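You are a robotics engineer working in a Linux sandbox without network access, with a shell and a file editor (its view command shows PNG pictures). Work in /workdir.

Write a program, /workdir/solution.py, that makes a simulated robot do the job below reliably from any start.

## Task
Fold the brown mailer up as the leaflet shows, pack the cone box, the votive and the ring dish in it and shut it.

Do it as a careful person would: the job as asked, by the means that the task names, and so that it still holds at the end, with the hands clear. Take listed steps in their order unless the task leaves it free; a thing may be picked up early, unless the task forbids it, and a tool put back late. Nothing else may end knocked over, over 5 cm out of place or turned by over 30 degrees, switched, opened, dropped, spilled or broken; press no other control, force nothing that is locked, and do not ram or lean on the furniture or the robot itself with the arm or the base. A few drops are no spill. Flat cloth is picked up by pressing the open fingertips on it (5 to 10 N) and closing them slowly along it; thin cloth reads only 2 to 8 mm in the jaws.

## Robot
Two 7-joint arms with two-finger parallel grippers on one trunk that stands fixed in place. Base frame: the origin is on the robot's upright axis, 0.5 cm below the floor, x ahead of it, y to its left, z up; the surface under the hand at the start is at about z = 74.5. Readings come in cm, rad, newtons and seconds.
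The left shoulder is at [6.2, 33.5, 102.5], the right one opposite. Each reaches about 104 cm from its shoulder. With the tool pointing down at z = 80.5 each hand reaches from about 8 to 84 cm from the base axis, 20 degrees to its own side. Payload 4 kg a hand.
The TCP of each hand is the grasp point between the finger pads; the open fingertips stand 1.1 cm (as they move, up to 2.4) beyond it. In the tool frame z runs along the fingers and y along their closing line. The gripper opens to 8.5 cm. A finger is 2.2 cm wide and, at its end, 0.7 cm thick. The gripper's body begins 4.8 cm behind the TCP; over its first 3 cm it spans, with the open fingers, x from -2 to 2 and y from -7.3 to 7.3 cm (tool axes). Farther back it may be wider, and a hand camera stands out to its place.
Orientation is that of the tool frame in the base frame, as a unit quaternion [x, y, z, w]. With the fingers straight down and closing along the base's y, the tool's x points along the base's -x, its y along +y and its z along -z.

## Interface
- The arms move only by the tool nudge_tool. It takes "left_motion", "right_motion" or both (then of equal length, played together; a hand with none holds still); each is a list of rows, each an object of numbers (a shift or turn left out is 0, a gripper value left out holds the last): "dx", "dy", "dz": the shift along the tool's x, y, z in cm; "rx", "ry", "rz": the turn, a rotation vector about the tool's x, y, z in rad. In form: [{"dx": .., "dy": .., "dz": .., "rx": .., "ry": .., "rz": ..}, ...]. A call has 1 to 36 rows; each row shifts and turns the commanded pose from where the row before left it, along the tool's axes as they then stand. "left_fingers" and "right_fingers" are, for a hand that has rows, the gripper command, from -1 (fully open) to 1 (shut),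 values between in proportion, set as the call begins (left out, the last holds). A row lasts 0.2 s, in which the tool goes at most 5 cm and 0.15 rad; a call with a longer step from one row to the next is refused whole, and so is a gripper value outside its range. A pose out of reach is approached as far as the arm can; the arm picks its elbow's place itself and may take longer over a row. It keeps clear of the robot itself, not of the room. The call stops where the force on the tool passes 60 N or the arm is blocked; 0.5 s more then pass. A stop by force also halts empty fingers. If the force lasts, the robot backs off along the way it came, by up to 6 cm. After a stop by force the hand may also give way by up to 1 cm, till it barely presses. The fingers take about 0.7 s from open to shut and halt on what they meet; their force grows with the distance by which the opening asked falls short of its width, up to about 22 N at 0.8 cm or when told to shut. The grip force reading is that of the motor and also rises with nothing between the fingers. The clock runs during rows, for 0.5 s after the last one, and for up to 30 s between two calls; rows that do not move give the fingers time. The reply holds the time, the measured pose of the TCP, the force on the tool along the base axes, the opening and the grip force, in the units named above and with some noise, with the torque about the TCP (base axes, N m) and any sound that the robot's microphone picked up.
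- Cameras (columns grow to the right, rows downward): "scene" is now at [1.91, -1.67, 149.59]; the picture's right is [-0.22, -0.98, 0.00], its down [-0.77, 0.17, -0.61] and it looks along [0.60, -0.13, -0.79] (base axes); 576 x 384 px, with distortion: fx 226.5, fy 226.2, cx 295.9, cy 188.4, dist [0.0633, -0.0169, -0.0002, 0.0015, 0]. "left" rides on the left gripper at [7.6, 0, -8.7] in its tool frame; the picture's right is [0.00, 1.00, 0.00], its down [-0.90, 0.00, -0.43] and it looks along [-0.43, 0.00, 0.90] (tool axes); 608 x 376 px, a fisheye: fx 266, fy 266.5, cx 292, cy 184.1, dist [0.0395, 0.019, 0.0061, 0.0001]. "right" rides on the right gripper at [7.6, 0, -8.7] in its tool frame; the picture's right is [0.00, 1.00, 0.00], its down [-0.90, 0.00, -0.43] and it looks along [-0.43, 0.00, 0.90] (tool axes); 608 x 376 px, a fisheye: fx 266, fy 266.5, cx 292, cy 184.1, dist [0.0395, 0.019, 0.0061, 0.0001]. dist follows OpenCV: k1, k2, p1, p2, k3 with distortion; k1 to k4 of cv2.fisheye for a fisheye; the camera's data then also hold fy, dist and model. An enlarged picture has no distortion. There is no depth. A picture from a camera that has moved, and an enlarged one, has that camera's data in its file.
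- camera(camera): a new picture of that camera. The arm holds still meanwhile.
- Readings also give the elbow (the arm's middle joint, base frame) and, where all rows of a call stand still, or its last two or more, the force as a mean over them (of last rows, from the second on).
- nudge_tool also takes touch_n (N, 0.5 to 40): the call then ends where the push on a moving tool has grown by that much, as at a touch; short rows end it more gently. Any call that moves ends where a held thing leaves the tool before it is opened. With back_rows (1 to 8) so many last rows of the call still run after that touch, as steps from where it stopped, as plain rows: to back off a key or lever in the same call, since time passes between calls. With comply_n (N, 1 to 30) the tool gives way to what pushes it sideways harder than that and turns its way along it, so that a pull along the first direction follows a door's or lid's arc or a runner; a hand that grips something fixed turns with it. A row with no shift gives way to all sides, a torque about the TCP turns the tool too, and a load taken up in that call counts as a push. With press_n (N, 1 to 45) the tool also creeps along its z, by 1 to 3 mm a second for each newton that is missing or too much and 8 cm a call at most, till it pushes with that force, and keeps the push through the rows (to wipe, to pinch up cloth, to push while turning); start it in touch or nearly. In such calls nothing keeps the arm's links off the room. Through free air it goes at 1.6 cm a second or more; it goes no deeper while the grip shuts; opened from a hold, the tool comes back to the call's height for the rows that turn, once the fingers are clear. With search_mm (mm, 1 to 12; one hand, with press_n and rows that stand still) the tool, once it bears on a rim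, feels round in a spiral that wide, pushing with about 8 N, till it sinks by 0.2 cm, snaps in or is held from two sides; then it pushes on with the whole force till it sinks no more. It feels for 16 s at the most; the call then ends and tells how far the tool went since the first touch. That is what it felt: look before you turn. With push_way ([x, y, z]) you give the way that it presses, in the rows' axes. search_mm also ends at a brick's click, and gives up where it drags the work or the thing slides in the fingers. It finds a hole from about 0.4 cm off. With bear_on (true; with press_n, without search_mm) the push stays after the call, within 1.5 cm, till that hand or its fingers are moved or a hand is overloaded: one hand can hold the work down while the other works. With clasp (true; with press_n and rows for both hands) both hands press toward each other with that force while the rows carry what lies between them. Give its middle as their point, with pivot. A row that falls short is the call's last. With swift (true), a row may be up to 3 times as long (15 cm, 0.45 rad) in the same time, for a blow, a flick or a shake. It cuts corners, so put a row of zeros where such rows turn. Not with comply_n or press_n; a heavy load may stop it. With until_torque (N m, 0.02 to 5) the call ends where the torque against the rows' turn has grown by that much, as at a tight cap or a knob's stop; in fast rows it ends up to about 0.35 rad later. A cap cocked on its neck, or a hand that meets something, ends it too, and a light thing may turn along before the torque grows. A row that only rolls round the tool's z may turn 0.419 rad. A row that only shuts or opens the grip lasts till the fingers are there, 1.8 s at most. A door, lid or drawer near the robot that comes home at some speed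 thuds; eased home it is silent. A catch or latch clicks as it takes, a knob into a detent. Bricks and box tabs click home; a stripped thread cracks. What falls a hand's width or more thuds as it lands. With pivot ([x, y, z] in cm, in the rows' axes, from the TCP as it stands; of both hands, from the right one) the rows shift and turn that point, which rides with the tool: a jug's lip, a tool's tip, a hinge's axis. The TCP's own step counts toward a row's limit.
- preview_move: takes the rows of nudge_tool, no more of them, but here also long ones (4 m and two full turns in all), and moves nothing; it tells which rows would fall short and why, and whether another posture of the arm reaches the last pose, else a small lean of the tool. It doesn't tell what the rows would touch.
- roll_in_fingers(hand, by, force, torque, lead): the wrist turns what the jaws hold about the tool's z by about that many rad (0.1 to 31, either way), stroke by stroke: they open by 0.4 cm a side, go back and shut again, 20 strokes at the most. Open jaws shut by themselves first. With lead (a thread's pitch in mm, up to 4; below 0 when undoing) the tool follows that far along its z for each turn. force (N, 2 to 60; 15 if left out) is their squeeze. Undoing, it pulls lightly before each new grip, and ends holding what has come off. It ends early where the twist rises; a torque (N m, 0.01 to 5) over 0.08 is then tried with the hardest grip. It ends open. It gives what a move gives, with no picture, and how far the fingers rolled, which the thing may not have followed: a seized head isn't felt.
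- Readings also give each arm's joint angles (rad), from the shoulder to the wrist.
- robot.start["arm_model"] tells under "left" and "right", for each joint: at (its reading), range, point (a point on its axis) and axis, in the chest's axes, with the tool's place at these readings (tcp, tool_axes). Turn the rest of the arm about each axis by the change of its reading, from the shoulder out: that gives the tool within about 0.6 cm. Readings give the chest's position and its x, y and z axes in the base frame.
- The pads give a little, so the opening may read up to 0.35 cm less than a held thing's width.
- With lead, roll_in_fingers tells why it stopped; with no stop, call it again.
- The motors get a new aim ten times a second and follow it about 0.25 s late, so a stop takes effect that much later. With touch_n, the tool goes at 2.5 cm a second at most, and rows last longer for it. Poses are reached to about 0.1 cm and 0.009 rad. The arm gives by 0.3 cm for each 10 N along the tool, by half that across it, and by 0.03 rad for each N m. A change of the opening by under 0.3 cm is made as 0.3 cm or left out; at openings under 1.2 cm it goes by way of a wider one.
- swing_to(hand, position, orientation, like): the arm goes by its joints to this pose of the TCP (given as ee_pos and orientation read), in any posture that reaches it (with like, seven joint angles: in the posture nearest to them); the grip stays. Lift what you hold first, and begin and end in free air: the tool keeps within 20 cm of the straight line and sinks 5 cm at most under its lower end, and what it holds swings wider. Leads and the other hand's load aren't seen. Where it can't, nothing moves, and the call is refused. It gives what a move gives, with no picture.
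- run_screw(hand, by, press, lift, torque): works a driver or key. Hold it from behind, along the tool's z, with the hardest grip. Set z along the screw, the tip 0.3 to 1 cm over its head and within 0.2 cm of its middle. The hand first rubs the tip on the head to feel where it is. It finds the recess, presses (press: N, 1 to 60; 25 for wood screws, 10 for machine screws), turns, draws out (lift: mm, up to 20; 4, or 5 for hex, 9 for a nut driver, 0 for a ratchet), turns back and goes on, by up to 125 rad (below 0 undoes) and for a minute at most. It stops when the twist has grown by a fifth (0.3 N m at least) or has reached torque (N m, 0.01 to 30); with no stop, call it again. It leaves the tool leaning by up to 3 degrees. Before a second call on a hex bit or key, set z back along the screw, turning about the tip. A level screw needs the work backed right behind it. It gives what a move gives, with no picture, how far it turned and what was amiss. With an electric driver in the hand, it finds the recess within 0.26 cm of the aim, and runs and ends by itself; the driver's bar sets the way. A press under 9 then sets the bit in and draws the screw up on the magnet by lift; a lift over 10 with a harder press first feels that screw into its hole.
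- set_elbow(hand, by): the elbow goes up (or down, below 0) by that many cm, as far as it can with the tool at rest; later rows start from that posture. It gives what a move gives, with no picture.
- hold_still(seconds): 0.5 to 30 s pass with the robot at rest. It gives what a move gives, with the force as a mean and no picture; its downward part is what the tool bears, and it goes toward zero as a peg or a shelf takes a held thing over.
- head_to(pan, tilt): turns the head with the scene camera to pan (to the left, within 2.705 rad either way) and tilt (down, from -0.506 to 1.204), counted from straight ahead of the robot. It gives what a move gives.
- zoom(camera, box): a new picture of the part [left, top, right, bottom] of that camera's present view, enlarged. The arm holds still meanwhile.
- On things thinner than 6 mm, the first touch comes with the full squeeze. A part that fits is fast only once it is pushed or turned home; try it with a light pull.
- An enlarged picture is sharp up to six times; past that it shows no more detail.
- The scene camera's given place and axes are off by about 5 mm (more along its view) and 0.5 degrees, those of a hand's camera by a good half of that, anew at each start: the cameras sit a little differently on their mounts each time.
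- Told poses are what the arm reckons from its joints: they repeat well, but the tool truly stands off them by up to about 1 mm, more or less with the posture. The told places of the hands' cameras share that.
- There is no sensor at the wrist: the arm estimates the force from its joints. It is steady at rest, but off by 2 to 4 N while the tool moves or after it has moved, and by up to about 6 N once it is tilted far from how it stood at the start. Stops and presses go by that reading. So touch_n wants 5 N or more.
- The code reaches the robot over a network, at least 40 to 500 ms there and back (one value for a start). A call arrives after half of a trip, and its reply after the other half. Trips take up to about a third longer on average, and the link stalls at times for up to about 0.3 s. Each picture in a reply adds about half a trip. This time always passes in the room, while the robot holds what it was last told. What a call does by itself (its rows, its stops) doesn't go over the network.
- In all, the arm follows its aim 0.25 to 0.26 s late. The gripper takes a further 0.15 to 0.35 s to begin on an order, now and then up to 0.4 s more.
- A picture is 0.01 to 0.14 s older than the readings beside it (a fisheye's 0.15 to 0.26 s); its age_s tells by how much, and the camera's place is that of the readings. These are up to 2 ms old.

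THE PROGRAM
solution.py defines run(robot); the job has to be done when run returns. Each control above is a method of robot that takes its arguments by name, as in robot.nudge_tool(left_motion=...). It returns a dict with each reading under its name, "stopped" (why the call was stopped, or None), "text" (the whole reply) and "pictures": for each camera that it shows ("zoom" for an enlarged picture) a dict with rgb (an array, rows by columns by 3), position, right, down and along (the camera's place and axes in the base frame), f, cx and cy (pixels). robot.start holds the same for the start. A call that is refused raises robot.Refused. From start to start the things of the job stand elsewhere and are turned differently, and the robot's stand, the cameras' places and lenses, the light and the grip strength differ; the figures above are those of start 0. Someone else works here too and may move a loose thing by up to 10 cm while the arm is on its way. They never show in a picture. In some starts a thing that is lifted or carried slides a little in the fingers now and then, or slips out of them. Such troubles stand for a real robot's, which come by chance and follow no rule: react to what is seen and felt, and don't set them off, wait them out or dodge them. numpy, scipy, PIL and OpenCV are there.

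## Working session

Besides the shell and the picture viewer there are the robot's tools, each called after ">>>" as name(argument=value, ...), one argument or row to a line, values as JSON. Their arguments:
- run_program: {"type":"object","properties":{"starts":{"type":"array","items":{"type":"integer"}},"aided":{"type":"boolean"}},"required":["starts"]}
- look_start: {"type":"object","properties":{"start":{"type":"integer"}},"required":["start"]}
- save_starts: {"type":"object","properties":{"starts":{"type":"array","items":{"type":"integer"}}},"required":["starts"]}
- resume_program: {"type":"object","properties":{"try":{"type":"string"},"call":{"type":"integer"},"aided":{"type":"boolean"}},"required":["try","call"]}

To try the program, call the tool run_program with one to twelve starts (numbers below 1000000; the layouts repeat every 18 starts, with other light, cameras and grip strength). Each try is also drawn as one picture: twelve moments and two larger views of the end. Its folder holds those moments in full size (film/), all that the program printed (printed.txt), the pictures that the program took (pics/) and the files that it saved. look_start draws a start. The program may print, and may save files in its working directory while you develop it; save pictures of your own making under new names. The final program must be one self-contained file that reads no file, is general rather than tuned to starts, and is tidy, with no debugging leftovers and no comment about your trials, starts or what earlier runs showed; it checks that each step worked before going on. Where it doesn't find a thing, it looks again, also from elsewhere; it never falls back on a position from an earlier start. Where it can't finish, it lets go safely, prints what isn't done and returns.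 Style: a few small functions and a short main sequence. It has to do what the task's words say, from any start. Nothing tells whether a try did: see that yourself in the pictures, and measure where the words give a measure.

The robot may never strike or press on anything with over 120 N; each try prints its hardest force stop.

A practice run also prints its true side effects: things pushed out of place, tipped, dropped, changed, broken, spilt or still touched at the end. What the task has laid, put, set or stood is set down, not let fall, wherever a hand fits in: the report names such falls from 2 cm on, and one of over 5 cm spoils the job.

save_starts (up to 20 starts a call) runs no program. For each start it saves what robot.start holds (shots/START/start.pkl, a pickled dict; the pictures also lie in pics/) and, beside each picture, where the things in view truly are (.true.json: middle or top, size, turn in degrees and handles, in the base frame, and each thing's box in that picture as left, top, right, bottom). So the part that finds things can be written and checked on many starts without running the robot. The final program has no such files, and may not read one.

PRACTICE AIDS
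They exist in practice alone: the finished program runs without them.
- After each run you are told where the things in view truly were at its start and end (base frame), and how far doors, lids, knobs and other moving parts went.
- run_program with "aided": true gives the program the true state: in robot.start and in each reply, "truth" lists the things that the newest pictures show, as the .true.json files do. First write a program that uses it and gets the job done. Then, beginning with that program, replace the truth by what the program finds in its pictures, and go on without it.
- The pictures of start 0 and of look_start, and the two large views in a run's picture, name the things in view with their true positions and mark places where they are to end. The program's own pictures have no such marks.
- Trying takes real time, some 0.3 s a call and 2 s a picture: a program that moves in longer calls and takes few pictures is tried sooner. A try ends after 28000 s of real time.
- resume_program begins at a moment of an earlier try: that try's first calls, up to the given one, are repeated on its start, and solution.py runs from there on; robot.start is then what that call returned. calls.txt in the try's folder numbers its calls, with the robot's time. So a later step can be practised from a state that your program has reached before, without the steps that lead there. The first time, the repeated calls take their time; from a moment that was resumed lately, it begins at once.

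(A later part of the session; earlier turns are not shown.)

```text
truly, at the start (base frame, cm): brown mailer middle [33.3, -9.2, 74.1], turned -106.0 degrees; cone box middle [54.7, -34.8, 75.0], turned -14.0 degrees; brown mailer inside top [33.7, -9.3, 74.3], turned -106.0 degrees; votive middle [56.6, 5.5, 75.1], turned -136.0 degrees; ring dish middle [45.1, -40.0, 74.9], turned -51.0 degrees; brown mailer right back ear middle [38.6, -23.2, 74.1], turned to 0.0 degrees (shut 90.0, open 0.0); brown mailer right lid wing middle [47.9, -24.7, 74.1], turned to 0.0 degrees (shut 90.0, open 0.0); brown mailer right inner wall middle [27.8, -27.7, 74.1], turned to 0.0 degrees (shut 90.0, open 0.0); brown mailer right wall top middle [28.8, -24.6, 74.1], turned to 0.0 degrees (shut 90.0, open 0.0); brown mailer right outer wall middle [29.7, -21.3, 74.1], turned to 0.0 degrees (shut 90.0, open 0.0); brown mailer lid middle [50.8, -14.3, 74.1], turned to -0.0 degrees (shut 90.0, open 0.0); brown mailer back wall middle [42.1, -11.8, 74.1], turned to -0.0 degrees (shut 90.0, open 0.0); brown mailer left lid wing middle [53.9, -4.1, 74.1], turned to 0.0 degrees (shut 90.0, open 0.0); brown mailer tuck flap middle [59.1, -16.8, 74.1], turned to -0.0 degrees (shut 90.0, open 0.0); brown mailer left back ear middle [45.4, -0.3, 74.1], turned to 0.0 degrees (shut 90.0, open 0.0); brown mailer right front ear middle [21.2, -18.1, 74.1], turned to -0.0 degrees (shut 90.0, open 0.0)
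truly, at the end (base frame, cm): brown mailer middle [47.1, -9.8, 74.1], turned -98.0 degrees; cone box middle [54.7, -34.8, 75.0], turned -14.0 degrees; brown mailer inside top [47.5, -9.9, 74.3], turned -98.0 degrees; votive middle [56.6, 5.5, 75.1], turned -136.0 degrees; ring dish middle [45.1, -40.0, 74.9], turned -51.0 degrees; brown mailer tuck flap middle [54.1, -10.8, 94.9], turned to 0.0 degrees (shut 90.0, open 0.0); brown mailer left lid wing middle [55.2, -0.2, 86.3], turned to 0.0 degrees (shut 90.0, open 0.0); brown mailer lid middle [53.7, -10.8, 86.2], turned to -1.1 degrees (shut 90.0, open 0.0); brown mailer right lid wing middle [52.2, -21.4, 86.3], turned to -1.0 degrees (shut 90.0, open 0.0); brown mailer left inner wall middle [49.4, 6.3, 81.0], turned to 23.3 degrees (shut 90.0, open 0.0); brown mailer right wall top middle [45.8, -19.0, 80.3], turned to 84.5 degrees (shut 90.0, open 0.0); brown mailer left wall top middle [49.2, 4.7, 78.1], turned to 0.9 degrees (shut 90.0, open 0.0); brown mailer left back ear middle [51.9, -1.2, 77.1], turned to 91.3 degrees (shut 90.0, open 0.0); brown mailer left front ear middle [45.0, -0.1, 77.1], turned to 88.0 degrees (shut 90.0, open 0.0); brown mailer right inner wall middle [45.9, -18.6, 77.3], turned to 94.8 degrees (shut 90.0, open 0.0); brown mailer right outer wall middle [45.8, -19.4, 77.2], turned to 89.6 degrees (shut 90.0, open 0.0)
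truly, parts that move: brown mailer right back ear turns from 90 (shut) to 0 (open) degrees: 0 at the start, 0 to 156.7 on the way, 89.5 at the end; brown mailer right lid wing turns from 90 (shut) to 0 (open) degrees: 0 at the start, -1.1 to 0 on the way, -1 at the end; brown mailer right inner wall turns from 90 (shut) to 0 (open) degrees: 0 at the start, 0 to 119.7 on the way, 94.8 at the end; brown mailer right wall top turns from 90 (shut) to 0 (open) degrees: 0 at the start, -0.2 to 88.6 on the way, 84.5 at the end; brown mailer right outer wall turns from 90 (shut) to 0 (open) degrees: 0 at the start, 0 to 90.4 on the way, 89.6 at the end; brown mailer lid turns from 90 (shut) to 0 (open) degrees: -0 at the start, -1.5 to -0 on the way, -1.1 at the end; brown mailer back wall turns from 90 (shut) to 0 (open) degrees: -0 at the start, -0 to 92.2 on the way, 88.2 at the end; brown mailer left lid wing turns from 90 (shut) to 0 (open) degrees: 0 at the start, 0 to 0 on the way, 0 at the end
Not done: folding the mailer, packing the goods, shutting the lid (the left arm has no room for its next move).

start 110: the program ran to its end; ended at 1120 s after 459 calls; force stops 0; side effects: none; picture: runs/087_start110/film.png
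truly, at the start (base frame, cm): brown mailer middle [39.8, -21.0, 74.0], turned -97.0 degrees; cone box middle [55.8, -46.1, 74.9], turned 127.0 degrees; brown mailer inside top [40.2, -21.1, 74.2], turned -97.0 degrees; votive middle [68.1, 9.2, 75.0], turned 174.0 degrees; ring dish middle [70.2, -41.7, 74.8], turned -87.0 degrees; brown mailer left inner wall middle [42.0, -1.8, 74.0], turned to 0.0 degrees (shut 90.0, open 0.0); brown mailer left wall top middle [41.7, -5.1, 74.0], turned to 0.0 degrees (shut 90.0, open 0.0); brown mailer left outer wall middle [41.3, -8.5, 74.0], turned to 0.0 degrees (shut 90.0, open 0.0); brown mailer left front ear middle [32.2, -8.1, 74.0], turned to -0.0 degrees (shut 90.0, open 0.0); brown mailer left back ear middle [50.2, -10.2, 74.0], turned to 0.0 degrees (shut 90.0, open 0.0); drain pin middle [43.6, 15.3, 76.7], turned -88.0 degrees; drain pin middle [48.4, 15.5, 76.7], turned -88.0 degrees; brown mailer front wall middle [30.7, -20.0, 74.0], turned to 0.0 degrees (shut 90.0, open 0.0); pin block middle [48.4, 15.5, 75.0], turned -88.0 degrees; drain pin middle [53.2, 15.6, 76.7], turned -88.0 degrees; brown mailer right inner wall middle [37.6, -40.3, 74.0], turned to 0.0 degrees (shut 90.0, open 0.0)
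truly, at the end (base frame, cm): brown mailer middle [53.8, -5.4, 74.0], turned -85.0 degrees; cone box middle [61.1, -49.5, 74.9], turned 129.0 degrees; brown mailer inside top [54.2, -5.3, 74.2], turned -85.0 degrees; votive middle [56.0, -1.3, 75.3], turned -95.0 degrees; ring dish middle [56.4, -9.7, 75.1], turned -55.0 degrees; drain pin middle [43.6, 15.3, 76.7], turned -88.0 degrees; brown mailer left lid wing middle [59.3, 5.8, 86.2], turned to 0.0 degrees (shut 90.0, open 0.0); brown mailer right lid wing middle [61.1, -15.5, 86.2], turned to -1.2 degrees (shut 90.0, open 0.0); drain pin middle [48.4, 15.5, 76.7], turned -88.0 degrees; planter core middle [38.1, 22.6, 76.1], turned 92.0 degrees; planter core middle [46.1, 22.9, 76.1], turned 92.0 degrees; brown mailer left wall top middle [53.0, 3.9, 80.2], turned to 85.5 degrees (shut 90.0, open 0.0); brown mailer tuck flap middle [60.4, -4.8, 94.8], turned to 0.0 degrees (shut 90.0, open 0.0); brown mailer right wall top middle [54.5, -14.6, 80.2], turned to 80.1 degrees (shut 90.0, open 0.0); pin block middle [48.4, 15.5, 75.0], turned -88.0 degrees; drain pin middle [53.2, 15.6, 76.7], turned -88.0 degrees
truly, parts that move: brown mailer left inner wall turns from 90 (shut) to 0 (open) degrees: 0 at the start, 0 to 123.8 on the way, 93.9 at the end; brown mailer left wall top turns from 90 (shut) to 0 (open) degrees: 0 at the start, 0 to 86.7 on the way, 85.5 at the end; brown mailer left outer wall turns from 90 (shut) to 0 (open) degrees: 0 at the start, 0 to 90.5 on the way, 89.6 at the end; brown mailer left front ear turns from 90 (shut) to 0 (open) degrees: -0 at the start, -2.3 to 149.3 on the way, 89.5 at the end; brown mailer left back ear turns from 90 (shut) to 0 (open) degrees: 0 at the start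, 0 to 156 on the way, 89.5 at the end; brown mailer front wall turns from 90 (shut) to 0 (open) degrees: 0 at the start, 0 to 135.5 on the way, 89.1 at the end; brown mailer right inner wall turns from 90 (shut) to 0 (open) degrees: 0 at the start, 0 to 120.8 on the way, 99.1 at the end; brown mailer right wall top turns from 90 (shut) to 0 (open) degrees: 0 at the start, 0 to 84.4 on the way, 80.1 at the end
Not done: packing the goods, shutting the lid (the cone box was not found).

start 114: the program ran to its end; ended at 1350 s after 568 calls; force stops 0; side effects: none; picture: runs/087_start114/film.png
truly, at the start (base frame, cm): brown mailer middle [39.6, -19.4, 74.6], turned -88.0 degrees; cone box middle [50.7, -41.0, 75.5], turned 99.0 degrees; brown mailer inside top [40.0, -19.4, 74.8], turned -88.0 degrees; votive middle [56.5, 5.1, 75.6], turned 164.0 degrees; ring dish middle [59.7, -38.9, 75.4], turned 136.0 degrees; brown mailer right inner wall middle [40.3, -38.7, 74.6], turned to 0.0 degrees (shut 90.0, open 0.0); brown mailer right wall top middle [40.2, -35.4, 74.6], turned to 0.0 degrees (shut 90.0, open 0.0); brown mailer right outer wall middle [40.1, -32.0, 74.6], turned to 0.0 degrees (shut 90.0, open 0.0); brown mailer right front ear middle [31.0, -31.7, 74.6], turned to -0.0 degrees (shut 90.0, open 0.0); brown mailer left inner wall middle [38.9, 0.0, 74.6], turned to 0.0 degrees (shut 90.0, open 0.0); brown mailer left wall top middle [39.1, -3.4, 74.6], turned to 0.0 degrees (shut 90.0, open 0.0); brown mailer left outer wall middle [39.2, -6.8, 74.6], turned to 0.0 degrees (shut 90.0, open 0.0); brown mailer left front ear middle [30.1, -7.7, 74.6], turned to -0.0 degrees (shut 90.0, open 0.0); brown mailer left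 back ear middle [48.3, -7.1, 74.6], turned to 0.0 degrees (shut 90.0, open 0.0); brown mailer right back ear middle [49.1, -31.1, 74.6], turned to 0.0 degrees (shut 90.0, open 0.0); drain pin middle [39.1, 20.7, 77.3], turned -93.0 degrees
truly, at the end (base frame, cm): brown mailer middle [52.3, -12.2, 74.6], turned -85.0 degrees; cone box middle [49.0, -12.6, 75.8], turned 96.0 degrees; brown mailer inside top [52.7, -12.2, 74.8], turned -85.0 degrees; votive middle [54.6, -7.9, 75.9], turned -135.0 degrees; ring dish middle [55.2, -16.5, 75.7], turned 125.0 degrees; brown mailer left lid wing middle [52.5, -3.8, 84.8], turned to 92.2 degrees (shut 90.0, open 0.0); brown mailer left wall top middle [51.4, -3.0, 80.7], turned to 92.2 degrees (shut 90.0, open 0.0); brown mailer left outer wall middle [51.4, -2.7, 77.7], turned to 89.6 degrees (shut 90.0, open 0.0); brown mailer left inner wall middle [51.5, -3.4, 77.7], turned to 87.2 degrees (shut 90.0, open 0.0); brown mailer tuck flap middle [49.6, -12.5, 90.1], turned to 77.5 degrees (shut 90.0, open 0.0); brown mailer lid middle [55.2, -12.0, 85.9], turned to 30.2 degrees (shut 90.0, open 0.0); brown mailer front wall middle [46.2, -12.8, 77.7], turned to 90.0 degrees (shut 90.0, open 0.0); brown mailer back wall middle [58.4, -11.7, 77.7], turned to 90.9 degrees (shut 90.0, open 0.0); brown mailer right lid wing middle [54.0, -20.5, 84.8], turned to 91.5 degrees (shut 90.0, open 0.0); drain pin middle [48.7, 20.3, 77.3], turned -93.0 degrees; drain pin middle [43.9, 20.5, 77.3], turned -93.0 degrees
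truly, parts that move: brown mailer right inner wall turns from 90 (shut) to 0 (open) degrees: 0 at the start, 0 to 121.5 on the way, 90.9 at the end; brown mailer right wall top turns from 90 (shut) to 0 (open) degrees: 0 at the start, -0.2 to 94.1 on the way, 88.4 at the end; brown mailer right outer wall turns from 90 (shut) to 0 (open) degrees: 0 at the start, 0 to 90.5 on the way, 89.5 at the end; brown mailer right front ear turns from 90 (shut) to 0 (open) degrees: -0 at the start, -0.8 to 153.1 on the way, 89.5 at the end; brown mailer left inner wall turns from 90 (shut) to 0 (open) degrees: 0 at the start, 0 to 111 on the way, 87.2 at the end; brown mailer left wall top turns from 90 (shut) to 0 (open) degrees: 0 at the start, 0 to 93.5 on the way, 92.2 at the end; brown mailer left outer wall turns from 90 (shut) to 0 (open) degrees: 0 at the start, 0 to 90.4 on the way, 89.6 at the end; brown mailer left front ear turns from 90 (shut) to 0 (open) degrees: -0 at the start, -0.8 to 148 on the way, 89.5 at the end
The mailer is folded, packed and shut.

start 117: the program ran to its end; ended at 1299 s after 545 calls; force stops 1, the hardest at 60 N; side effects: none; picture: runs/087_start117/film.png
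truly, at the start (base frame, cm): brown mailer middle [43.4, -7.1, 74.6], turned -122.0 degrees; cone box middle [41.3, -32.3, 75.5], turned -119.0 degrees; brown mailer inside top [43.8, -7.3, 74.8], turned -122.0 degrees; votive middle [67.3, 8.1, 75.6], turned -25.0 degrees; ring dish middle [73.6, -31.7, 75.4], turned -14.0 degrees; brown mailer right lid wing middle [53.3, -25.9, 74.6], turned to 0.0 degrees (shut 90.0, open 0.0); drain pin middle [53.6, 23.9, 77.3], turned -88.0 degrees; drain pin middle [48.8, 23.7, 77.3], turned -88.0 degrees; brown mailer left inner wall middle [53.8, 9.3, 74.6], turned to 0.0 degrees (shut 90.0, open 0.0); brown mailer right back ear middle [44.7, -22.1, 74.6], turned to 0.0 degrees (shut 90.0, open 0.0); brown mailer left wall top middle [52.0, 6.5, 74.6], turned to 0.0 degrees (shut 90.0, open 0.0); drain pin middle [44.0, 23.5, 77.3], turned -88.0 degrees; brown mailer left outer wall middle [50.2, 3.6, 74.6], turned to 0.0 degrees (shut 90.0, open 0.0); pin block middle [48.8, 23.7, 75.6], turned -88.0 degrees; brown mailer left front ear middle [42.1, 7.9, 74.6], turned to -0.0 degrees (shut 90.0, open 0.0); brown mailer lid middle [58.9, -16.8, 74.6], turned to -0.0 degrees (shut 90.0, open 0.0)
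truly, at the end (base frame, cm): brown mailer middle [52.5, -6.6, 74.6], turned -86.0 degrees; cone box middle [49.5, -6.5, 75.8], turned -86.0 degrees; ring dish middle [73.6, -31.7, 75.4], turned -14.0 degrees; brown mailer left lid wing middle [51.8, 1.8, 82.9], turned to 90.6 degrees (shut 90.0, open 0.0); brown mailer left wall top middle [51.9, 2.6, 80.7], turned to 84.9 degrees (shut 90.0, open 0.0); brown mailer left outer wall middle [51.8, 3.0, 77.7], turned to 89.6 degrees (shut 90.0, open 0.0); brown mailer left inner wall middle [51.9, 2.2, 77.8], turned to 94.4 degrees (shut 90.0, open 0.0); brown mailer tuck flap middle [47.1, -7.0, 86.9], turned to 72.7 degrees (shut 90.0, open 0.0); brown mailer lid middle [53.9, -6.5, 84.5], turned to 48.9 degrees (shut 90.0, open 0.0); brown mailer front wall middle [46.4, -7.0, 77.6], turned to 90.8 degrees (shut 90.0, open 0.0); brown mailer back wall middle [58.6, -6.2, 77.7], turned to 91.2 degrees (shut 90.0, open 0.0); drain pin middle [48.8, 23.7, 77.3], turned -88.0 degrees; drain pin middle [44.0, 23.5, 77.3], turned -88.0 degrees; drain pin middle [53.6, 23.9, 77.3], turned -88.0 degrees; pin block middle [48.8, 23.7, 75.6], turned -88.0 degrees; brown mailer right lid wing middle [53.0, -14.9, 82.9], turned to 93.3 degrees (shut 90.0, open 0.0)
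truly, parts that move: brown mailer right lid wing turns from 90 (shut) to 0 (open) degrees: 0 at the start, -1.3 to 159 on the way, 93.3 at the end; brown mailer left inner wall turns from 90 (shut) to 0 (open) degrees: 0 at the start, 0 to 136.7 on the way, 94.4 at the end; brown mailer right back ear turns from 90 (shut) to 0 (open) degrees: 0 at the start, 0 to 156.1 on the way, 89.5 at the end; brown mailer left wall top turns from 90 (shut) to 0 (open) degrees: 0 at the start, -1.2 to 86.4 on the way, 84.9 at the end; brown mailer left outer wall turns from 90 (shut) to 0 (open) degrees: 0 at the start, 0 to 90.5 on the way, 89.6 at the end; brown mailer left front ear turns from 90 (shut) to 0 (open) degrees: -0 at the start, -4.6 to 147.7 on the way, 89.6 at the end; brown mailer lid turns from 90 (shut) to 0 (open) degrees: -0 at the start, -2.8 to 79.8 on the way, 48.9 at the end; brown mailer left back ear turns from 90 (shut) to 0 (open) degrees: 0 at the start, 0 to 156.9 on the way, 89.5 at the end
The mailer is folded, packed and shut.

start 121: the program ran to its end; ended at 1319 s after 550 calls; force stops 0; side effects: none; picture: runs/087_start121/film.png
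truly, at the start (base frame, cm): brown mailer middle [55.6, 1.9, 73.2], turned -97.0 degrees; cone box middle [63.1, -28.3, 74.1], turned 76.0 degrees; brown mailer inside top [55.9, 1.9, 73.4], turned -97.0 degrees; votive middle [72.9, 19.2, 74.2], turned 92.0 degrees; ring dish middle [72.1, -23.5, 74.0], turned 87.0 degrees; brown mailer right inner wall middle [53.0, -17.3, 73.2], turned to 0.0 degrees (shut 90.0, open 0.0); brown mailer right wall top middle [53.5, -14.0, 73.2], turned to 0.0 degrees (shut 90.0, open 0.0); drain pin middle [46.3, 32.4, 75.9], turned -76.0 degrees; drain pin middle [51.0, 33.6, 75.9], turned -76.0 degrees; brown mailer right outer wall middle [53.9, -10.6, 73.2], turned to 0.0 degrees (shut 90.0, open 0.0); brown mailer left front ear middle [48.1, 15.0, 73.2], turned to -0.0 degrees (shut 90.0, open 0.0); drain pin middle [55.6, 34.7, 75.9], turned -76.0 degrees; brown mailer left inner wall middle [58.1, 21.1, 73.2], turned to 0.0 degrees (shut 90.0, open 0.0); brown mailer right front ear middle [45.0, -8.8, 73.2], turned to -0.0 degrees (shut 90.0, open 0.0); brown mailer left wall top middle [57.6, 17.8, 73.2], turned to 0.0 degrees (shut 90.0, open 0.0); pin block middle [51.0, 33.6, 74.2], turned -76.0 degrees
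truly, at the end (base frame, cm): brown mailer middle [51.6, -4.0, 73.2], turned -84.0 degrees; cone box middle [48.6, -4.2, 74.4], turned 96.0 degrees; brown mailer inside top [52.0, -3.9, 73.4], turned -84.0 degrees; votive middle [54.0, 0.3, 74.5], turned 92.0 degrees; ring dish middle [54.8, -8.2, 74.3], turned 127.0 degrees; brown mailer left lid wing middle [51.6, 4.4, 83.4], turned to 93.1 degrees (shut 90.0, open 0.0); brown mailer left wall top middle [50.6, 5.3, 79.3], turned to 90.5 degrees (shut 90.0, open 0.0); brown mailer left outer wall middle [50.6, 5.6, 76.3], turned to 89.6 degrees (shut 90.0, open 0.0); brown mailer tuck flap middle [48.8, -4.2, 88.6], turned to 78.0 degrees (shut 90.0, open 0.0); brown mailer lid middle [54.4, -3.7, 84.4], turned to 30.4 degrees (shut 90.0, open 0.0); brown mailer front wall middle [45.4, -4.6, 76.3], turned to 89.7 degrees (shut 90.0, open 0.0); brown mailer right lid wing middle [53.3, -12.2, 83.4], turned to 91.9 degrees (shut 90.0, open 0.0); brown mailer back wall middle [57.6, -3.4, 76.3], turned to 91.1 degrees (shut 90.0, open 0.0); brown mailer right wall top middle [52.5, -13.2, 79.3], turned to 89.8 degrees (shut 90.0, open 0.0); brown mailer right outer wall middle [52.5, -13.5, 76.3], turned to 89.6 degrees (shut 90.0, open 0.0); brown mailer right inner wall middle [52.4, -12.8, 76.3], turned to 89.5 degrees (shut 90.0, open 0.0)
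truly, parts that move: brown mailer right inner wall turns from 90 (shut) to 0 (open) degrees: 0 at the start, 0 to 119.7 on the way, 89.5 at the end; brown mailer right wall top turns from 90 (shut) to 0 (open) degrees: 0 at the start, -0.2 to 94.1 on the way, 89.8 at the end; brown mailer right outer wall turns from 90 (shut) to 0 (open) degrees: 0 at the start, 0 to 90.5 on the way, 89.6 at the end; brown mailer left front ear turns from 90 (shut) to 0 (open) degrees: -0 at the start, -5.9 to 148.6 on the way, 89.5 at the end; brown mailer left inner wall turns from 90 (shut) to 0 (open) degrees: 0 at the start, 0 to 120.6 on the way, 88.8 at the end; brown mailer right front ear turns from 90 (shut) to 0 (open) degrees: -0 at the start, -5.9 to 148.7 on the way, 89.5 at the end; brown mailer left wall top turns from 90 (shut) to 0 (open) degrees: 0 at the start, 0 to 92 on the way, 90.5 at the end; brown mailer left outer wall turns from 90 (shut) to 0 (open) degrees: 0 at the start, 0 to 90.4 on the way, 89.6 at the end
The mailer is folded, packed and shut.

start 123: the program ran to its end; ended at 1447 s after 565 calls; force stops 0; side effects: none; picture: runs/087_start123/film.png
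truly, at the start (base frame, cm): brown mailer middle [51.7, -11.8, 74.8], turned -74.0 degrees; cone box middle [54.5, -42.1, 75.7], turned 21.0 degrees; brown mailer inside top [52.1, -11.7, 75.0], turned -74.0 degrees; votive middle [72.7, 12.3, 75.8], turned 80.0 degrees; ring dish middle [71.7, -36.3, 75.6], turned -153.0 degrees; brown mailer left back ear middle [57.1, 2.2, 74.8], turned to 0.0 degrees (shut 90.0, open 0.0); brown mailer left wall top middle [47.3, 3.7, 74.8], turned to 0.0 degrees (shut 90.0, open 0.0); brown mailer left outer wall middle [48.2, 0.4, 74.8], turned to 0.0 degrees (shut 90.0, open 0.0); brown mailer left inner wall middle [46.4, 6.9, 74.8], turned to 0.0 degrees (shut 90.0, open 0.0); drain pin middle [56.8, 21.0, 77.5], turned -91.0 degrees; brown mailer right inner wall middle [57.0, -30.4, 74.8], turned to 0.0 degrees (shut 90.0, open 0.0); brown mailer left lid wing middle [66.4, 3.6, 74.8], turned to 0.0 degrees (shut 90.0, open 0.0); drain pin middle [61.6, 20.9, 77.5], turned -91.0 degrees; brown mailer right front ear middle [46.2, -25.8, 74.8], turned to -0.0 degrees (shut 90.0, open 0.0); brown mailer right wall top middle [56.1, -27.2, 74.8], turned to 0.0 degrees (shut 90.0, open 0.0); brown mailer back wall middle [60.6, -9.2, 74.8], turned to -0.0 degrees (shut 90.0, open 0.0)
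truly, at the end (base frame, cm): brown mailer left wall top middle [52.3, 4.9, 80.9], turned to 92.7 degrees (shut 90.0, open 0.0); brown mailer left outer wall middle [52.3, 5.2, 77.9], turned to 89.6 degrees (shut 90.0, open 0.0); brown mailer left lid wing middle [52.5, 4.0, 78.4], turned to 91.7 degrees (shut 90.0, open 0.0); brown mailer left inner wall middle [52.4, 4.5, 77.9], turned to 86.6 degrees (shut 90.0, open 0.0); brown mailer lid middle [53.5, -4.3, 80.7], turned to 91.3 degrees (shut 90.0, open 0.0); brown mailer tuck flap middle [47.6, -5.1, 77.7], turned to 88.3 degrees (shut 90.0, open 0.0); brown mailer front wall middle [47.3, -5.1, 77.8], turned to 89.5 degrees (shut 90.0, open 0.0); drain pin middle [56.8, 21.0, 77.5], turned -91.0 degrees; brown mailer back wall middle [59.5, -3.6, 77.9], turned to 91.0 degrees (shut 90.0, open 0.0); drain pin middle [61.6, 20.9, 77.5], turned -91.0 degrees; pin block middle [61.6, 20.9, 75.8], turned -91.0 degrees; planter core middle [51.7, 28.6, 76.9], turned 89.0 degrees; drain pin middle [66.4, 20.8, 77.5], turned -91.0 degrees; brown mailer right wall top middle [54.6, -13.5, 81.0], turned to 85.5 degrees (shut 90.0, open 0.0); brown mailer right lid wing middle [54.5, -12.6, 78.4], turned to 93.6 degrees (shut 90.0, open 0.0); brown mailer right inner wall middle [54.5, -13.2, 78.0], turned to 93.8 degrees (shut 90.0, open 0.0)
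truly, parts that move: brown mailer left back ear turns from 90 (shut) to 0 (open) degrees: 0 at the start, 0 to 157.3 on the way, 89.5 at the end; brown mailer left wall top turns from 90 (shut) to 0 (open) degrees: 0 at the start, 0 to 94.1 on the way, 92.7 at the end; brown mailer left outer wall turns from 90 (shut) to 0 (open) degrees: 0 at the start, 0 to 90.4 on the way, 89.6 at the end; brown mailer left inner wall turns from 90 (shut) to 0 (open) degrees: 0 at the start, 0 to 107.1 on the way, 86.6 at the end; brown mailer right inner wall turns from 90 (shut) to 0 (open) degrees: 0 at the start, 0 to 120.8 on the way, 93.8 at the end; brown mailer left lid wing turns from 90 (shut) to 0 (open) degrees: 0 at the start, 0 to 155.9 on the way, 91.7 at the end; brown mailer right front ear turns from 90 (shut) to 0 (open) degrees: -0 at the start, -2.3 to 149.8 on the way, 89.5 at the end; brown mailer right wall top turns from 90 (shut) to 0 (open) degrees: 0 at the start, 0 to 91.8 on the way, 85.5 at the end
The mailer is folded, packed and shut.
```

```bash
cd /workdir && grep -E "shut_lid|tip_lid|fold_flap" runs/087_start72/log.txt | cut -c1-130 | sed 's/ M=[^ ]*t0//'; grep -E "shut_lid" runs/087_start117/log.txt | cut -c1-130 | sed 's/ M=[^ ]*t0//'| head -24; grep -E "shut_lid" runs/087_start107/log.txt | cut -c1-130 | sed 's/ M=[^ ]*t0//'| head -24; grep -l leant runs/087*/log.txt
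```

```text
451 fold_flap G l[-0.6,17.2,29.2]w4.00/0 F[0,-1,2]
452 fold_flap S l[5.9,14.1,27.2]w4.00/0 F[-0,1,0]
453 fold_flap  l[6.0,14.0,27.2]w4.00/0 F[-1,1,1]
454 fold_flap  l[6.5,6.0,21.9]w4.00/0 F[-0,4,0]
456 fold_flap  l[2.9,5.9,17.0]w0.32/22 F[-1,3,8] l=1 tf=110
457 fold_flap W l[2.9,5.9,17.0]w0.27/22 F[-1,3,7] r[-6.2,-5.3,0.6]w0.27/22 F[-7,-4,30]
459 fold_flap  l[3.1,5.9,19.8]w0.27/22 F[-0,2,5] l=0 tf=66
460 fold_flap G l[3.1,6.0,19.8]w2.99/0 F[-1,1,1] tf=64
461 fold_flap  l[4.1,12.0,27.0]w2.99/0 F[-2,0,1]
462 fold_flap G l[4.1,12.0,27.0]w0.00/21 F[-1,0,1]
463 fold_flap S l[1.9,3.0,27.0]w0.00/22 F[-2,1,2]
464 fold_flap  l[1.8,3.1,21.1]w0.00/22 F[-1,1,3] l=-1 tf=67
465 fold_flap  l[2.9,2.9,14.9]w0.00/22 F[-1,1,5] l=0 tf=143
466 fold_flap W l[2.9,2.9,14.9]w0.00/22 F[-1,1,5] r[-6.2,-5.3,0.6]w0.27/23 F[-6,-3,30]
467 fold_flap  l[1.8,3.0,21.2]w0.00/21 F[-2,1,1] l=-2 tf=84
520 tip_lid G l[0.2,22.0,23.4]w1.60/0 F[-1,0,0]
521 tip_lid S l[3.1,11.0,22.4]w1.60/0 F[-1,1,2]
522 tip_lid S l[6.3,0.0,21.5]w1.60/0 F[0,-0,1]
523 tip_lid  l[6.3,0.0,19.4]w1.60/0 F[0,-1,0]
524 tip_lid  l[-3.5,-0.1,12.0]w1.72/2 F[-1,-1,3] l=57 tf=94
525 tip_lid W l[-3.5,-0.1,12.0]w1.72/2 F[-1,-1,3] r[0.5,-22.1,23.5]w0.00/22 F[2,-1,2] tf=93
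526 tip_lid G l[-3.4,0.2,13.1]w8.52/0 F[-0,-0,1] l=38 tf=84
527 shut_lid  l[-3.4,0.2,22.7]w8.48/0 F[0,1,1] l=33
528 shut_lid S l[-1.5,-0.1,22.8]w8.48/0 F[0,-0,2] bw=91
529 shut_lid  l[-1.3,0.0,12.9]w8.48/0 F[-1,-0,2]
530 shut_lid  l[-1.3,-0.1,9.9]w8.52/0 F[1,1,3] l=39
531 shut_lid  l[-0.7,0.1,10.4]w8.48/0 F[-0,1,2] l=34
532 shut_lid G l[-0.5,0.0,10.4]w7.48/5 F[1,0,6] l=31 tf=92
533 shut_lid  l[-0.7,0.0,10.3]w7.63/9 F[3,1,9] l=32 tf=90
534 shut_lid G l[-0.5,-0.1,10.4]w7.12/12 F[4,0,12] l=29 tf=97 voti=2.1,4.2,1.5t0
535 shut_lid  l[-0.6,-0.1,10.3]w7.21/15 F[4,1,14] l=30 tf=96
536 shut_lid G l[-0.5,-0.2,10.4]w6.83/17 F[4,3,17] l=28 tf=100 ring=1.8,-4.4,1.3t0 cone=-3.9,-0.1,1.4t0
537 shut_lid  l[-0.9,-0.2,10.1]w7.12/24 F[2,7,30] liw=87 l=32 tf=97
538 shut_lid G l[-0.9,-0.2,10.1]w7.12/24 F[2,7,30]
539 shut_lid  l[-1.3,-0.2,10.2]w7.57/27 F[3,6,34] tf=92
540 shut_lid G l[-1.8,-0.2,10.0]w8.13/22 F[-2,4,31] l=36 tf=85
541 shut_lid  l[-1.9,-0.2,10.4]w8.57/27 F[-1,6,34] l=34 tf=80
542 shut_lid G l[-2.1,-0.2,10.3]w8.69/17 F[-2,5,32] l=35 tf=78
543 shut_lid  l[-2.1,-0.2,10.2]w8.72/17 F[1,7,35] l=36
544 shut_lid G l[-2.2,-0.2,10.2]w8.72/1 F[0,8,35] l=37
545 shut_lid W l[-2.2,-0.2,10.2]w8.72/1 F[0,7,35] r[0.4,-22.1,23.5]w0.00/22 F[2,-1,2]
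546 shut_lid  l[-2.2,-0.2,10.2]w8.72/1 F[1,7,35]
547 shut_lid  l[-3.4,13.0,13.0]w8.52/0 F[0,1,1] l=30 voti=0.2,4.3,1.5t0 ring=0.2,-4.2,1.3t0 cone=-5.5,0.0,1.4t0
  check shut_lid -1.00
513 shut_lid  l[-3.5,0.2,22.8]w8.51/0 F[-0,2,-0] l=33
514 shut_lid S l[-1.4,0.0,22.8]w8.51/0 F[-1,-1,2]
515 shut_lid  l[-1.5,-0.1,12.8]w8.51/0 F[0,1,0]
516 shut_lid  l[-1.3,-0.1,9.9]w8.51/0 F[0,1,2] l=38
517 shut_lid  l[-0.8,-0.1,10.5]w8.51/0 F[-2,2,1] l=33 rwt=83
518 shut_lid G l[-0.4,-0.1,10.4]w7.44/7 F[1,2,4] l=31 tf=91
519 shut_lid  l[-0.7,-0.1,10.3]w7.57/9 F[1,1,5] l=32 tf=90
520 shut_lid G l[-0.4,-0.1,10.4]w6.95/13 F[4,2,10] l=28 tf=97
521 shut_lid  l[-0.6,-0.1,10.3]w7.04/16 F[5,2,13] l=29 tf=96
522 shut_lid G l[-0.4,-0.2,10.5]w6.56/19 F[6,1,16] l=26 tf=102 voti=1.9,4.1,1.5t0 cone=-3.9,0.1,1.4t0
523 shut_lid  l[-0.9,-0.2,10.2]w6.89/23 F[0,8,26] l=30 tf=98
524 shut_lid G l[-0.9,-0.2,10.2]w6.89/24 F[0,8,26]
525 shut_lid  l[-0.9,-0.2,10.4]w7.00/35 F[7,5,31] l=28 tf=97
526 shut_lid G l[-1.8,-0.2,9.8]w7.92/25 F[0,4,24] l=37 tf=95
527 shut_lid  l[-1.7,-0.2,10.3]w8.01/26 F[4,5,32] l=33 tf=94
528 shut_lid G l[-2.8,-0.3,8.5]w7.96/1 F[-1,-0,3] l=61 tf=103
529 shut_lid  l[-2.9,-0.3,8.2]w7.96/2 F[1,1,6] l=62 tf=101
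530 shut_lid G l[-2.9,-0.3,8.7]w8.56/2 F[-1,2,2] l=56 tf=98
539 shut_lid W l[-2.8,-0.5,7.3]w8.69/4 F[-6,4,22] r[0.3,-21.9,23.5]w0.00/31 F[1,-1,-3] l=71 tf=93
540 shut_lid  l[-3.0,-0.4,7.1]w8.56/1 F[-1,1,2] l=77 tf=82
541 shut_lid  l[-3.5,-0.1,7.2]w8.51/0 F[-0,-1,3] l=80 tf=72
542 shut_lid  l[-3.5,13.0,12.9]w8.51/0 F[1,1,-2] l=49 tf=73
  check shut_lid -1.00
530 shut_lid  l[-3.6,0.2,22.7]w8.53/0 F[1,-1,-1] l=32
531 shut_lid S l[-1.4,0.0,22.7]w8.53/0 F[3,-1,-2]
532 shut_lid  l[-1.4,-0.1,12.8]w8.53/0 F[2,-2,-0]
533 shut_lid  l[-1.3,-0.1,10.1]w8.53/0 F[2,-0,3] l=36
534 shut_lid  l[-0.9,-0.1,10.4]w8.53/0 F[3,-1,1] l=34 voti=3.0,4.2,1.5t0
535 shut_lid G l[-0.4,-0.2,10.6]w7.19/7 F[4,0,6] l=29 tf=95
536 shut_lid  l[-0.5,-0.1,10.4]w7.25/4 F[4,1,2] l=30 tf=96
537 shut_lid  l[-1.0,-0.2,10.2]w7.51/10 F[4,1,9] l=32 tf=94 voti=2.4,4.3,1.5t0
538 shut_lid G l[-0.8,-0.2,10.4]w7.05/14 F[6,-1,13] l=29 tf=100 ring=1.8,-4.4,1.3t0 cone=-3.8,0.0,1.4t0
539 shut_lid  l[-0.8,-0.2,10.3]w7.05/16 F[7,0,16]
540 shut_lid G l[-0.6,-0.2,10.4]w6.73/23 F[10,1,17] l=27 tf=103
541 shut_lid  l[-0.8,-0.2,10.2]w6.84/31 F[7,6,28] l=30 tf=102
542 shut_lid G l[-0.8,-0.2,10.2]w6.84/31 F[8,6,28]
543 shut_lid  l[-1.2,-0.2,10.2]w7.39/32 F[10,5,32] l=31 tf=96
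544 shut_lid G l[-2.0,-0.3,9.6]w8.00/20 F[5,3,21] l=39 tf=98
545 shut_lid  l[-3.3,-0.2,7.5]w6.96/2 F[1,-1,0] l=78 tf=100
546 shut_lid  l[-3.0,-0.2,7.5]w7.13/5 F[1,0,5] l=77 tf=103
547 shut_lid G l[-3.1,-0.1,7.9]w7.92/0 F[3,1,-0] l=71 tf=102
548 shut_lid  l[-3.3,-0.1,7.2]w7.95/2 F[3,-2,3] l=80 tf=98
549 shut_lid G l[-3.4,0.0,7.3]w8.53/0 F[2,-3,2]
560 shut_lid W l[-2.8,-0.1,6.0]w8.64/2 F[-1,5,25] r[-0.2,-22.1,23.6]w0.00/26 F[0,-2,1] l=91.2 tf=88
561 shut_lid  l[-3.4,0.0,7.1]w8.53/0 F[1,-0,-1]
562 shut_lid  l[-3.5,13.1,12.8]w8.53/0 F[3,-1,-1]
  check shut_lid -1.00
```

```bash
cd /workdir && cat dev/see.py
```

```text
# ---------------------------------------------------------------- seeing

CAMERAS = "left", "right", "scene"
CARD, TEAL, PURPLE, YELLOW = (0.35, -0.15), (-0.35, 0.12), (0.29, 0.36), (0.38, -0.54)


def mirrored(*half):
    return np.array([(u, -v) for u, v in half] + list(half[::-1]))


def regular(corners, radius):
    angles = np.arange(corners) * 2 * np.pi / corners
    return radius * np.c_[np.cos(angles), np.sin(angles)]


Shape = namedtuple("Shape", "name outline height tint symmetry")
BLANK = Shape("flat mailer", mirrored(
    (-12.3, 1), (-12.3, 9.2), (-12, 12.4), (-10.6, 14.85), (-6.4, 14.85), (-6.4, 15.7), (-5.97, 15.7), (-5.68, 22.2),
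    (5.68, 22.2), (5.97, 15.7), (6.4, 15.7), (6.4, 14.85), (10.6, 14.85), (12, 12.4), (12.35, 8.5), (13.2, 10.3),
    (14.8, 11.9), (17.6, 13.6), (21.75, 13.6), (23.65, 8.5), (24.3, 7.95), (28.6, 7.95), (29.8, 6.8)), 0.3, CARD, 360)
RIGHT_SIDE = Shape("right side", BLANK.outline[4:12], 0.3, CARD, 360)
BOX = Shape("mailer", mirrored((-6.35, 9.73), (6.35, 9.73)), 6.4, CARD, 180)
CONE_BOX = Shape("cone box", mirrored((-2, 3.5), (2, 3.5)), 2.0, TEAL, 180)
VOTIVE = Shape("votive", regular(24, 2.7), 2.2, PURPLE, 30)
RING_DISH = Shape("ring dish", regular(6, 3.1), 1.8, YELLOW, 60)


def tints(picture):
    """Per pixel: the logarithms of red and of blue over green, which shadows leave alone."""
    logs = np.log(cv2.GaussianBlur(np.float32(picture["rgb"]), (0, 0), 0.9) + 4)
    return logs[..., [0, 2]] - logs[..., [1]]


def table_tint(picture):
    """How a camera renders the table, which is the greenest large area in view."""
    pixels = tints(picture).reshape(-1, 2)
    tint = np.median(pixels[pixels @ (2, 1) <= np.percentile(pixels @ (2, 1), 7)], 0)
    for _ in range(3):
        tint = np.median(pixels[np.linalg.norm(pixels - tint, axis=1) < 0.1], 0)
    return tint


class View:
    """A picture as tints less the table's, and its camera with a corrected mount."""

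    def __init__(self, camera, picture, mount, table):
        self.camera, self.picture, self.mount, self.tints = camera, picture, mount, tints(picture) - table

    def place(self):
        axes = np.array([self.picture[key] for key in ("right", "down", "along")]).T
        return self.picture["position"] + axes @ self.mount[:3], axes @ Rotation.from_rotvec(self.mount[3:]).as_matrix()

    def pixels(self, points):
        lens, (position, axes) = self.picture, self.place()
        seen = (points - position) @ axes
        flat = seen[..., :2] / np.maximum(seen[..., 2:], 1e-3)
        radius, k = np.linalg.norm(flat, axis=-1, keepdims=True) + 1e-9, np.r_[lens.get("dist", ()), np.zeros(4)]
        if lens.get("model") == "fisheye":
            flat = flat * np.arctan(radius) / radius * np.polyval([*k[3::-1], 1], np.arctan(radius) ** 2)
        else:
            flat = flat * np.polyval([*k[1::-1], 1], np.minimum(radius, 1.6) ** 2)
        return flat * (lens["f"], lens.get("fy", lens["f"])) + (lens["cx"], lens["cy"])

    def shows(self, points, tint):
        """Per point: near 1 where the picture has this tint, near -1 where it shows the table, else 0."""
        where = np.moveaxis(self.pixels(points), -1, 0)[::-1]
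        red, blue = (ndimage.map_coordinates(self.tints[..., i], where, order=1, cval=9) for i in (0, 1))
        size = np.hypot(*tint)
        along, off = (red * tint[0] + blue * tint[1]) / size, (red * tint[1] - blue * tint[0]) / size
        return np.clip(4 * along / size - 2, -1, 1) * ((np.abs(off) < 0.11) & (along > -0.14) & (along < 2.5 * size))


def placed(outline, pose):
    return pose[0] + np.c_[outline, np.zeros(len(outline))] @ pose[1].T


def grid(cell, z):
    """Points all over the area that the arms reach."""
    x, y = np.mgrid[5:115:cell, -80:80:cell]
    return np.dstack([x, y, 0 * x + z])


def search(views, shape, middle, radius=100.0):
    """The rough pose of a thing on the table round a point, and how well it matches there."""
    cell, lettering = (1.0, 1) if shape is BLANK else (0.45, 5)
    points = grid(cell, middle[2])
    top = sum(ndimage.grey_closing(view.shows(points + 0.7 * shape.height * Z, shape.tint), lettering) for view in views)
    half, found = int(np.linalg.norm(shape.outline, axis=1).max() / cell) + 6, []
    for yaw in range(-shape.symmetry // 2, shape.symmetry // 2, 3):
        corners = placed(shape.outline / cell, (half, turn(Z, yaw)))[:, 1::-1]
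        inside = cv2.fillPoly(np.zeros((2 * half + 1,) * 2, np.float32), [np.int32(corners.round())], 1)
        around = cv2.dilate(inside, np.ones((11, 11))) - cv2.dilate(inside, np.ones((3, 3)))
        within, without = (cv2.filter2D(np.float32(top.clip(-1, 1)), -1, mask / mask.sum()) for mask in (inside, around))
        match = within * (1 - without) / 2 * (np.linalg.norm(points - middle, axis=2) < radius)
        found.append((match.max(), match.argmax(), yaw))
    score, index, yaw = max(found)
    return (points.reshape(-1, 3)[index], turn(Z, yaw)), score


def edges(view, shape, pose, span):
    """Points of a thing's outline that the view shows against the table, the way that they are off, and how far."""
    corners = placed(shape.outline, pose)
    sides = [(a, b - a, int(np.linalg.norm(b - a) / 0.4)) for a, b in zip(corners, np.roll(corners, -1, 0))]
    points = np.array([a + (i + 0.5) / count * side for a, side, count in sides for i in range(count)])
    along = np.array([side / np.linalg.norm(side) for _, side, count in sides for _ in range(count)])
    out, eye = np.cross(along, Z), view.place()[0]
    points[np.sum((points - eye) * out, 1) > 0, 2] += shape.height
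    steps = np.arange(-span - 0.5, span + 0.5, 0.04)
    profiles = view.shows(points[:, None] + steps[:, None] * out[:, None], shape.tint)
    contrast = ndimage.correlate1d(profiles, np.sign(np.arange(12, -13, -1)) / 24, mode="constant")
    normals = np.cross(points - eye, along)
    normals /= np.linalg.norm(normals, axis=1, keepdims=True)
    clear = contrast.max(1) > 0.6
    return points[clear], normals[clear], (steps[contrast.argmax(1)] * np.sum(normals * out, 1))[clear]


class Eyes:
    """The three cameras."""

    def __init__(self, robot):
        self.robot, self.mounts = robot, np.zeros((3, 6))
        self.tables = {camera: table_tint(robot.start["pictures"][camera]) for camera in CAMERAS}
        self.first = [self.view(camera, robot.start["pictures"][camera]) for camera in CAMERAS]

    def view(self, camera, picture):
        return View(camera, picture, self.mounts[CAMERAS.index(camera)], self.tables[camera])

    def look(self, *cameras):
        return [self.view(camera, self.robot.camera(camera=camera)["pictures"][camera]) for camera in cameras or CAMERAS]

    def fit(self, views, shape, pose, mounts=False):
        """Refines a pose by the outline, on request also the cameras' mounts; counts the points that agree."""
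        doubt = np.r_[10, 10, 1, mounts * np.kron([1, 1, 2], [0.25] * 3 + [0.004] * 3)]
        for span in (2, 1.2, 0.6, 0.6):
            lines, offs = [], []
            for view in views:
                (points, normals, off), (eye, axes) = edges(view, shape, pose, span), view.place()
                by_mount = np.kron(np.array(CAMERAS) == view.camera, np.c_[normals @ axes, np.cross(points - eye, normals) @ axes])
                lines += [np.c_[normals[:, :2], np.cross(points - pose[0], normals)[:, 2], -by_mount] * doubt]
                offs += [off]
            lines, offs, step = np.vstack(lines), np.concatenate(offs), np.zeros(len(doubt))
            for scale in np.geomspace(span, 0.12, 6):
                weighted = lines.T / (1 + ((offs - lines @ step) / scale) ** 2)
                step = np.linalg.solve(weighted @ lines + 0.3 * np.eye(len(doubt)), weighted @ offs)
            change = step * doubt
            pose = pose[0] + vec(*change[:2], 0), turn(Z, np.degrees(change[2])) @ pose[1]
            self.mounts += change[3:].reshape(3, 6)
        return pose, np.sum(np.abs(offs - lines @ step) < 0.15)

    def best_fit(self, views, shape, guesses):
        return max((self.fit(views, shape, guess) for guess in guesses), key=lambda fit: fit[1])[0]


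def bare(views, points):
    """Per point: whether any view shows the bare table there."""
    return np.min([view.shows(points, CARD) for view in views], 0) < -0.9


def find_wall(views, table):
    """The room's wall as normal and offset: it runs along the table's right edge."""
    points = grid(0.5, table)
    green, found = points[ndimage.binary_opening(bare(views, points), iterations=6)], []
    for yaw in range(-45, 46):
        distance = green @ turn(Z, yaw)[:, 1]
        found.append((np.sum(np.exp((distance.min() - distance) / 1.5)), yaw, distance.min()))
    _, yaw, offset = max(found)
    return turn(Z, yaw)[:, 1], offset - 1
```

```bash
cd /workdir && cat dev/pack.py; grep -E "inside|search|close look|Trouble" runs/087_start117/log.txt runs/087_start110/log.txt | cut -c10-150; for s in 80 88; do grep -B7 Trouble runs/087_start$s/log.txt | cut -c1-160; done
```

```text
# ---------------------------------------------------------------- packing

Good = namedtuple("Good", "shape slot rim leans gap")
GOODS = (Good(RING_DISH, (3.0, -4.3), 2.4, (35, 26, 44), 2.2), Good(VOTIVE, (3.3, 4.4), -2.25, (35, 26, 44), 2.4),
         Good(CONE_BOX, (-3.0, 0), 0, (13,), 8.5))
Plan = namedtuple("Plan", "hand pose grasp gap path")
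MAILER_BLOCKS = ((-6.4, -9.8, 0), (6.5, 9.8, 6.5)), ((5.5, -13.6, 8), (7, 13.6, 24))
LANE, CARRY = 22.0, 8.5


def clears_mailer(path):
    balls = np.array([p + Arm.HAND[:, :3] @ R.T for p, R in in_steps(path, 2.0)])
    return all((np.linalg.norm(balls - np.clip(balls, *block), axis=2) > Arm.HAND[:, 3]).all() for block in MAILER_BLOCKS)


def ways_in(good, lane, spots):
    """Grasps, openings and the way on from beside the box: into the thing's slot, or else to a handier spot on the table."""
    (u, v), gap, last = good.slot, good.gap, good.leans[0]
    v += good.rim
    steps = (-2.5, lane, CARRY, 13), (-2.5, v, CARRY, 13), ((2 * u - 2.5) / 3, v, 1.4, last), (u, v, 0.9, last)
    way = [tips_at((u, v, z + 1.1), tool(180, u=-lean), gap) for u, v, z, lean in steps]
    for lean in good.leans:
        yield tips_at((0, good.rim, 1.1), tool(180, u=-lean), gap), gap, way
    for lean, spin, (u, v) in product((10, -15, 30, 50), (0, 90, -90), spots):
        grasp = tips_at((0, 0, 1.1), turn(Z, spin) @ tool(180, u=-lean), 5.5)
        yield grasp, 8.5, [shifted(grasp, point) for point in ((u, lane, CARRY), (u, v, CARRY), (u, v, 0.9))]


def plans(good, point, yaw, spots, bias):
    """Ways to fetch a thing round the lid: first the plainest, and those with the hand turned about as the bias asks."""
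    yaws = sorted((yaw + np.arange(0, 360, good.shape.symmetry) + 180) % 360 - 180, key=lambda a: abs(a - bias))
    hands = sorted(SIDE, key=lambda hand: -point[1] * SIDE[hand])
    for both_sides in zip(*[ways_in(good, SIDE[hand] * LANE, spots) for hand in hands]):
        for (grasp, gap, way), hand, a in product(both_sides, hands, yaws):
            pose = point, turn(Z, a)
            low = carried(pose, grasp)
            path = [low, shifted(low, CARRY * Z), shifted(low, vec(0, way[0][0][1] - low[0][1], CARRY)), *way]
            if abs(a) < 135 and clears_mailer(path[:4 if len(way) > 3 else 6]):
                yield Plan(hand, pose, grasp, gap, path)


def pick(rig, eyes, shape, plan):
    """Looks at a thing closely and takes it: a rim firmly, a whole thing gently. If it lies otherwise than planned, gives its pose."""
    hand, path = plan.hand, plan.path
    rig.reach(hand, plan.gap, *path[3:0:-1], *path)
    rig.move(hand, path[2], path[1])
    pose, count = eyes.fit(eyes.look(hand), shape, rig.to_base(plan.pose))
    point, R = rig.to_frame(pose)[0], plan.pose[1] if shape is VOTIVE else rig.to_frame(pose)[1]
    log('  close look', point, heading(R[:, 0]), count, 'planned', plan.pose[0], heading(plan.pose[1][:, 0]))
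    if count < 10:
        return None
    if np.linalg.norm(point - plan.pose[0]) > 1 or abs(heading(plan.pose[1].T @ R[:, 0])) > 6:
        return rig.to_base((point, R))
    rig.move(hand, shifted(carried((point, R), plan.grasp), 2.4 * Z))
    rig.touch(hand, -2.4 * Z, step=0.3)
    if not rig.squeeze(hand, plan.gap - 1.2, 3, lambda: rig.holds(hand, 7)):
        rig.grip(hand, 0)
    return None


def put(rig, plan):
    """Carries what the hand holds along its way and sets it down; an empty hand stops short."""
    hand, path = plan.hand, plan.path
    for part in (path[1:4], path[4:5], path[5:]):
        rig.move(hand, *part, step=1.5)
        if not rig.holds(hand):
            return
    rig.touch(hand, -1.4 * Z)
    rig.grip(hand, rig.gap(hand) + 1.2)
    rig.shift(hand, -3 * path[-1][1][:, 2], step=1)
    rig.move(hand, path[4])
start117/log.txt:  search flat mailer [43.  -7.  74.5] 0.73
start117/log.txt:  search flat mailer [43.   -7.   74.38] 0.72
start117/log.txt:  inside ring dish 0.26
start117/log.txt:  inside votive 0.00
start117/log.txt:  search votive [67.1   8.2  74.38] 0.92
start117/log.txt:  close look [14.86 13.38  0.  ] -81.67517144905088 17 planned [15.   13.54  0.  ] -81.67517144905088
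start117/log.txt:  inside votive 0.00
start117/log.txt:  search votive [64.85 15.85 74.38] 0.97
start117/log.txt:  close look [12.9  21.29  0.  ] -30.568851403917275 16 planned [12.94 21.52  0.  ] -30.568851403917275
start117/log.txt:  inside votive 0.46
start117/log.txt:  inside cone box 0.00
start117/log.txt:  search cone box [ 43.7  -33.65  74.38] 0.95
start117/log.txt:  close look [-11.19 -26.72   0.  ] -67.71377961378624 53 planned [-11.21 -26.78   0.  ] -68.41041323525049
start117/log.txt:  inside cone box 0.48
start110/log.txt:  search flat mailer [ 38.  -21.   74.5] 0.63
start110/log.txt:  search flat mailer [ 39.   -21.    73.81] 0.68
start110/log.txt:  inside ring dish 0.17
start110/log.txt:  search ring dish [ 69.8  -41.3   73.81] 0.97
start110/log.txt:  close look [ 13.72 -37.58   0.  ] -31.037840904560966 23 planned [ 13.58 -37.2    0.  ] -32.326435750600474
start110/log.txt:  inside ring dish 0.50
start110/log.txt:  inside votive 0.00
start110/log.txt:  search votive [68.    9.1  73.81] 0.93
start110/log.txt:  close look [15.4  13.48  0.  ] -91.54438034303155 20 planned [15.53 13.35  0.  ] -91.54438034303155
start110/log.txt:  inside votive 0.46
start110/log.txt:  inside cone box 0.00
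start110/log.txt:  search cone box [ 55.4  -45.8   73.81] 0.68
start110/log.txt:  close look [ -1.04 -40.68   0.  ] 32.337140463940244 52 planned [ -1.15 -40.4    0.  ] 32.868474310902116
start110/log.txt:  inside cone box 0.00
start110/log.txt:  search cone box [ 60.35 -48.5   73.81] 0.52
start110/log.txt:  search cone box [ 60.35 -48.5   73.81] 0.52
start110/log.txt:  search cone box [ 60.35 -49.4   73.81] 0.34
start110/log.txt:  search cone box [ 60.35 -48.95  73.81] 0.37
start110/log.txt:Trouble: the cone box was not found run/trial/run/pack/find
277 hold_wall P r[-2.2,-9.0,0.6]w0.92/24 F[-7,0,31]
278 let_go  l[2.1,8.7,0.5]w0.28/19 F[-1,1,12]
279 let_go G l[2.1,8.7,0.7]w3.04/0 F[2,-3,0] bw=88 lbe=91 low=38
280 let_go  l[1.8,8.6,26.4]w3.00/0 F[0,-1,-3]
281 roll_side  l[1.6,8.5,26.3]w3.00/0 F[1,-2,-2]
282 roll_side G l[1.7,8.6,26.3]w0.00/20 F[1,-2,-2]
   room -2.2 2 [-0.15  0.4  -0.99  1.63  0.55  1.11 -0.83] 
Trouble: the left arm has no room for its next move run/fold_sides/lock_side/roll_side/reach
517 park  l[0.0,22.0,23.5]w0.00/26 F[-1,-2,-0]
   room 6.9 1 [-0.36  0.58 -0.2   1.24 -0.09  1.4   1.86] 
518 park S r[0.0,-22.0,23.5]w0.00/26 F[-0,-1,-1]
519 park  r[0.0,-22.0,23.6]w0.00/26 F[-1,-1,-1]
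  box [ 0.02 -0.04  0.  ] -0.1022143407701553 185
523 tip_lid G l[0.0,22.1,23.5]w1.61/0 F[-0,-2,-0]
   room -20.0 2 [ 0.7   1.24 -0.54 -0.07  0.44  1.86 -2.36] 
Trouble: the left arm has no room for its next move run/trial/run/tip_lid/reach
```

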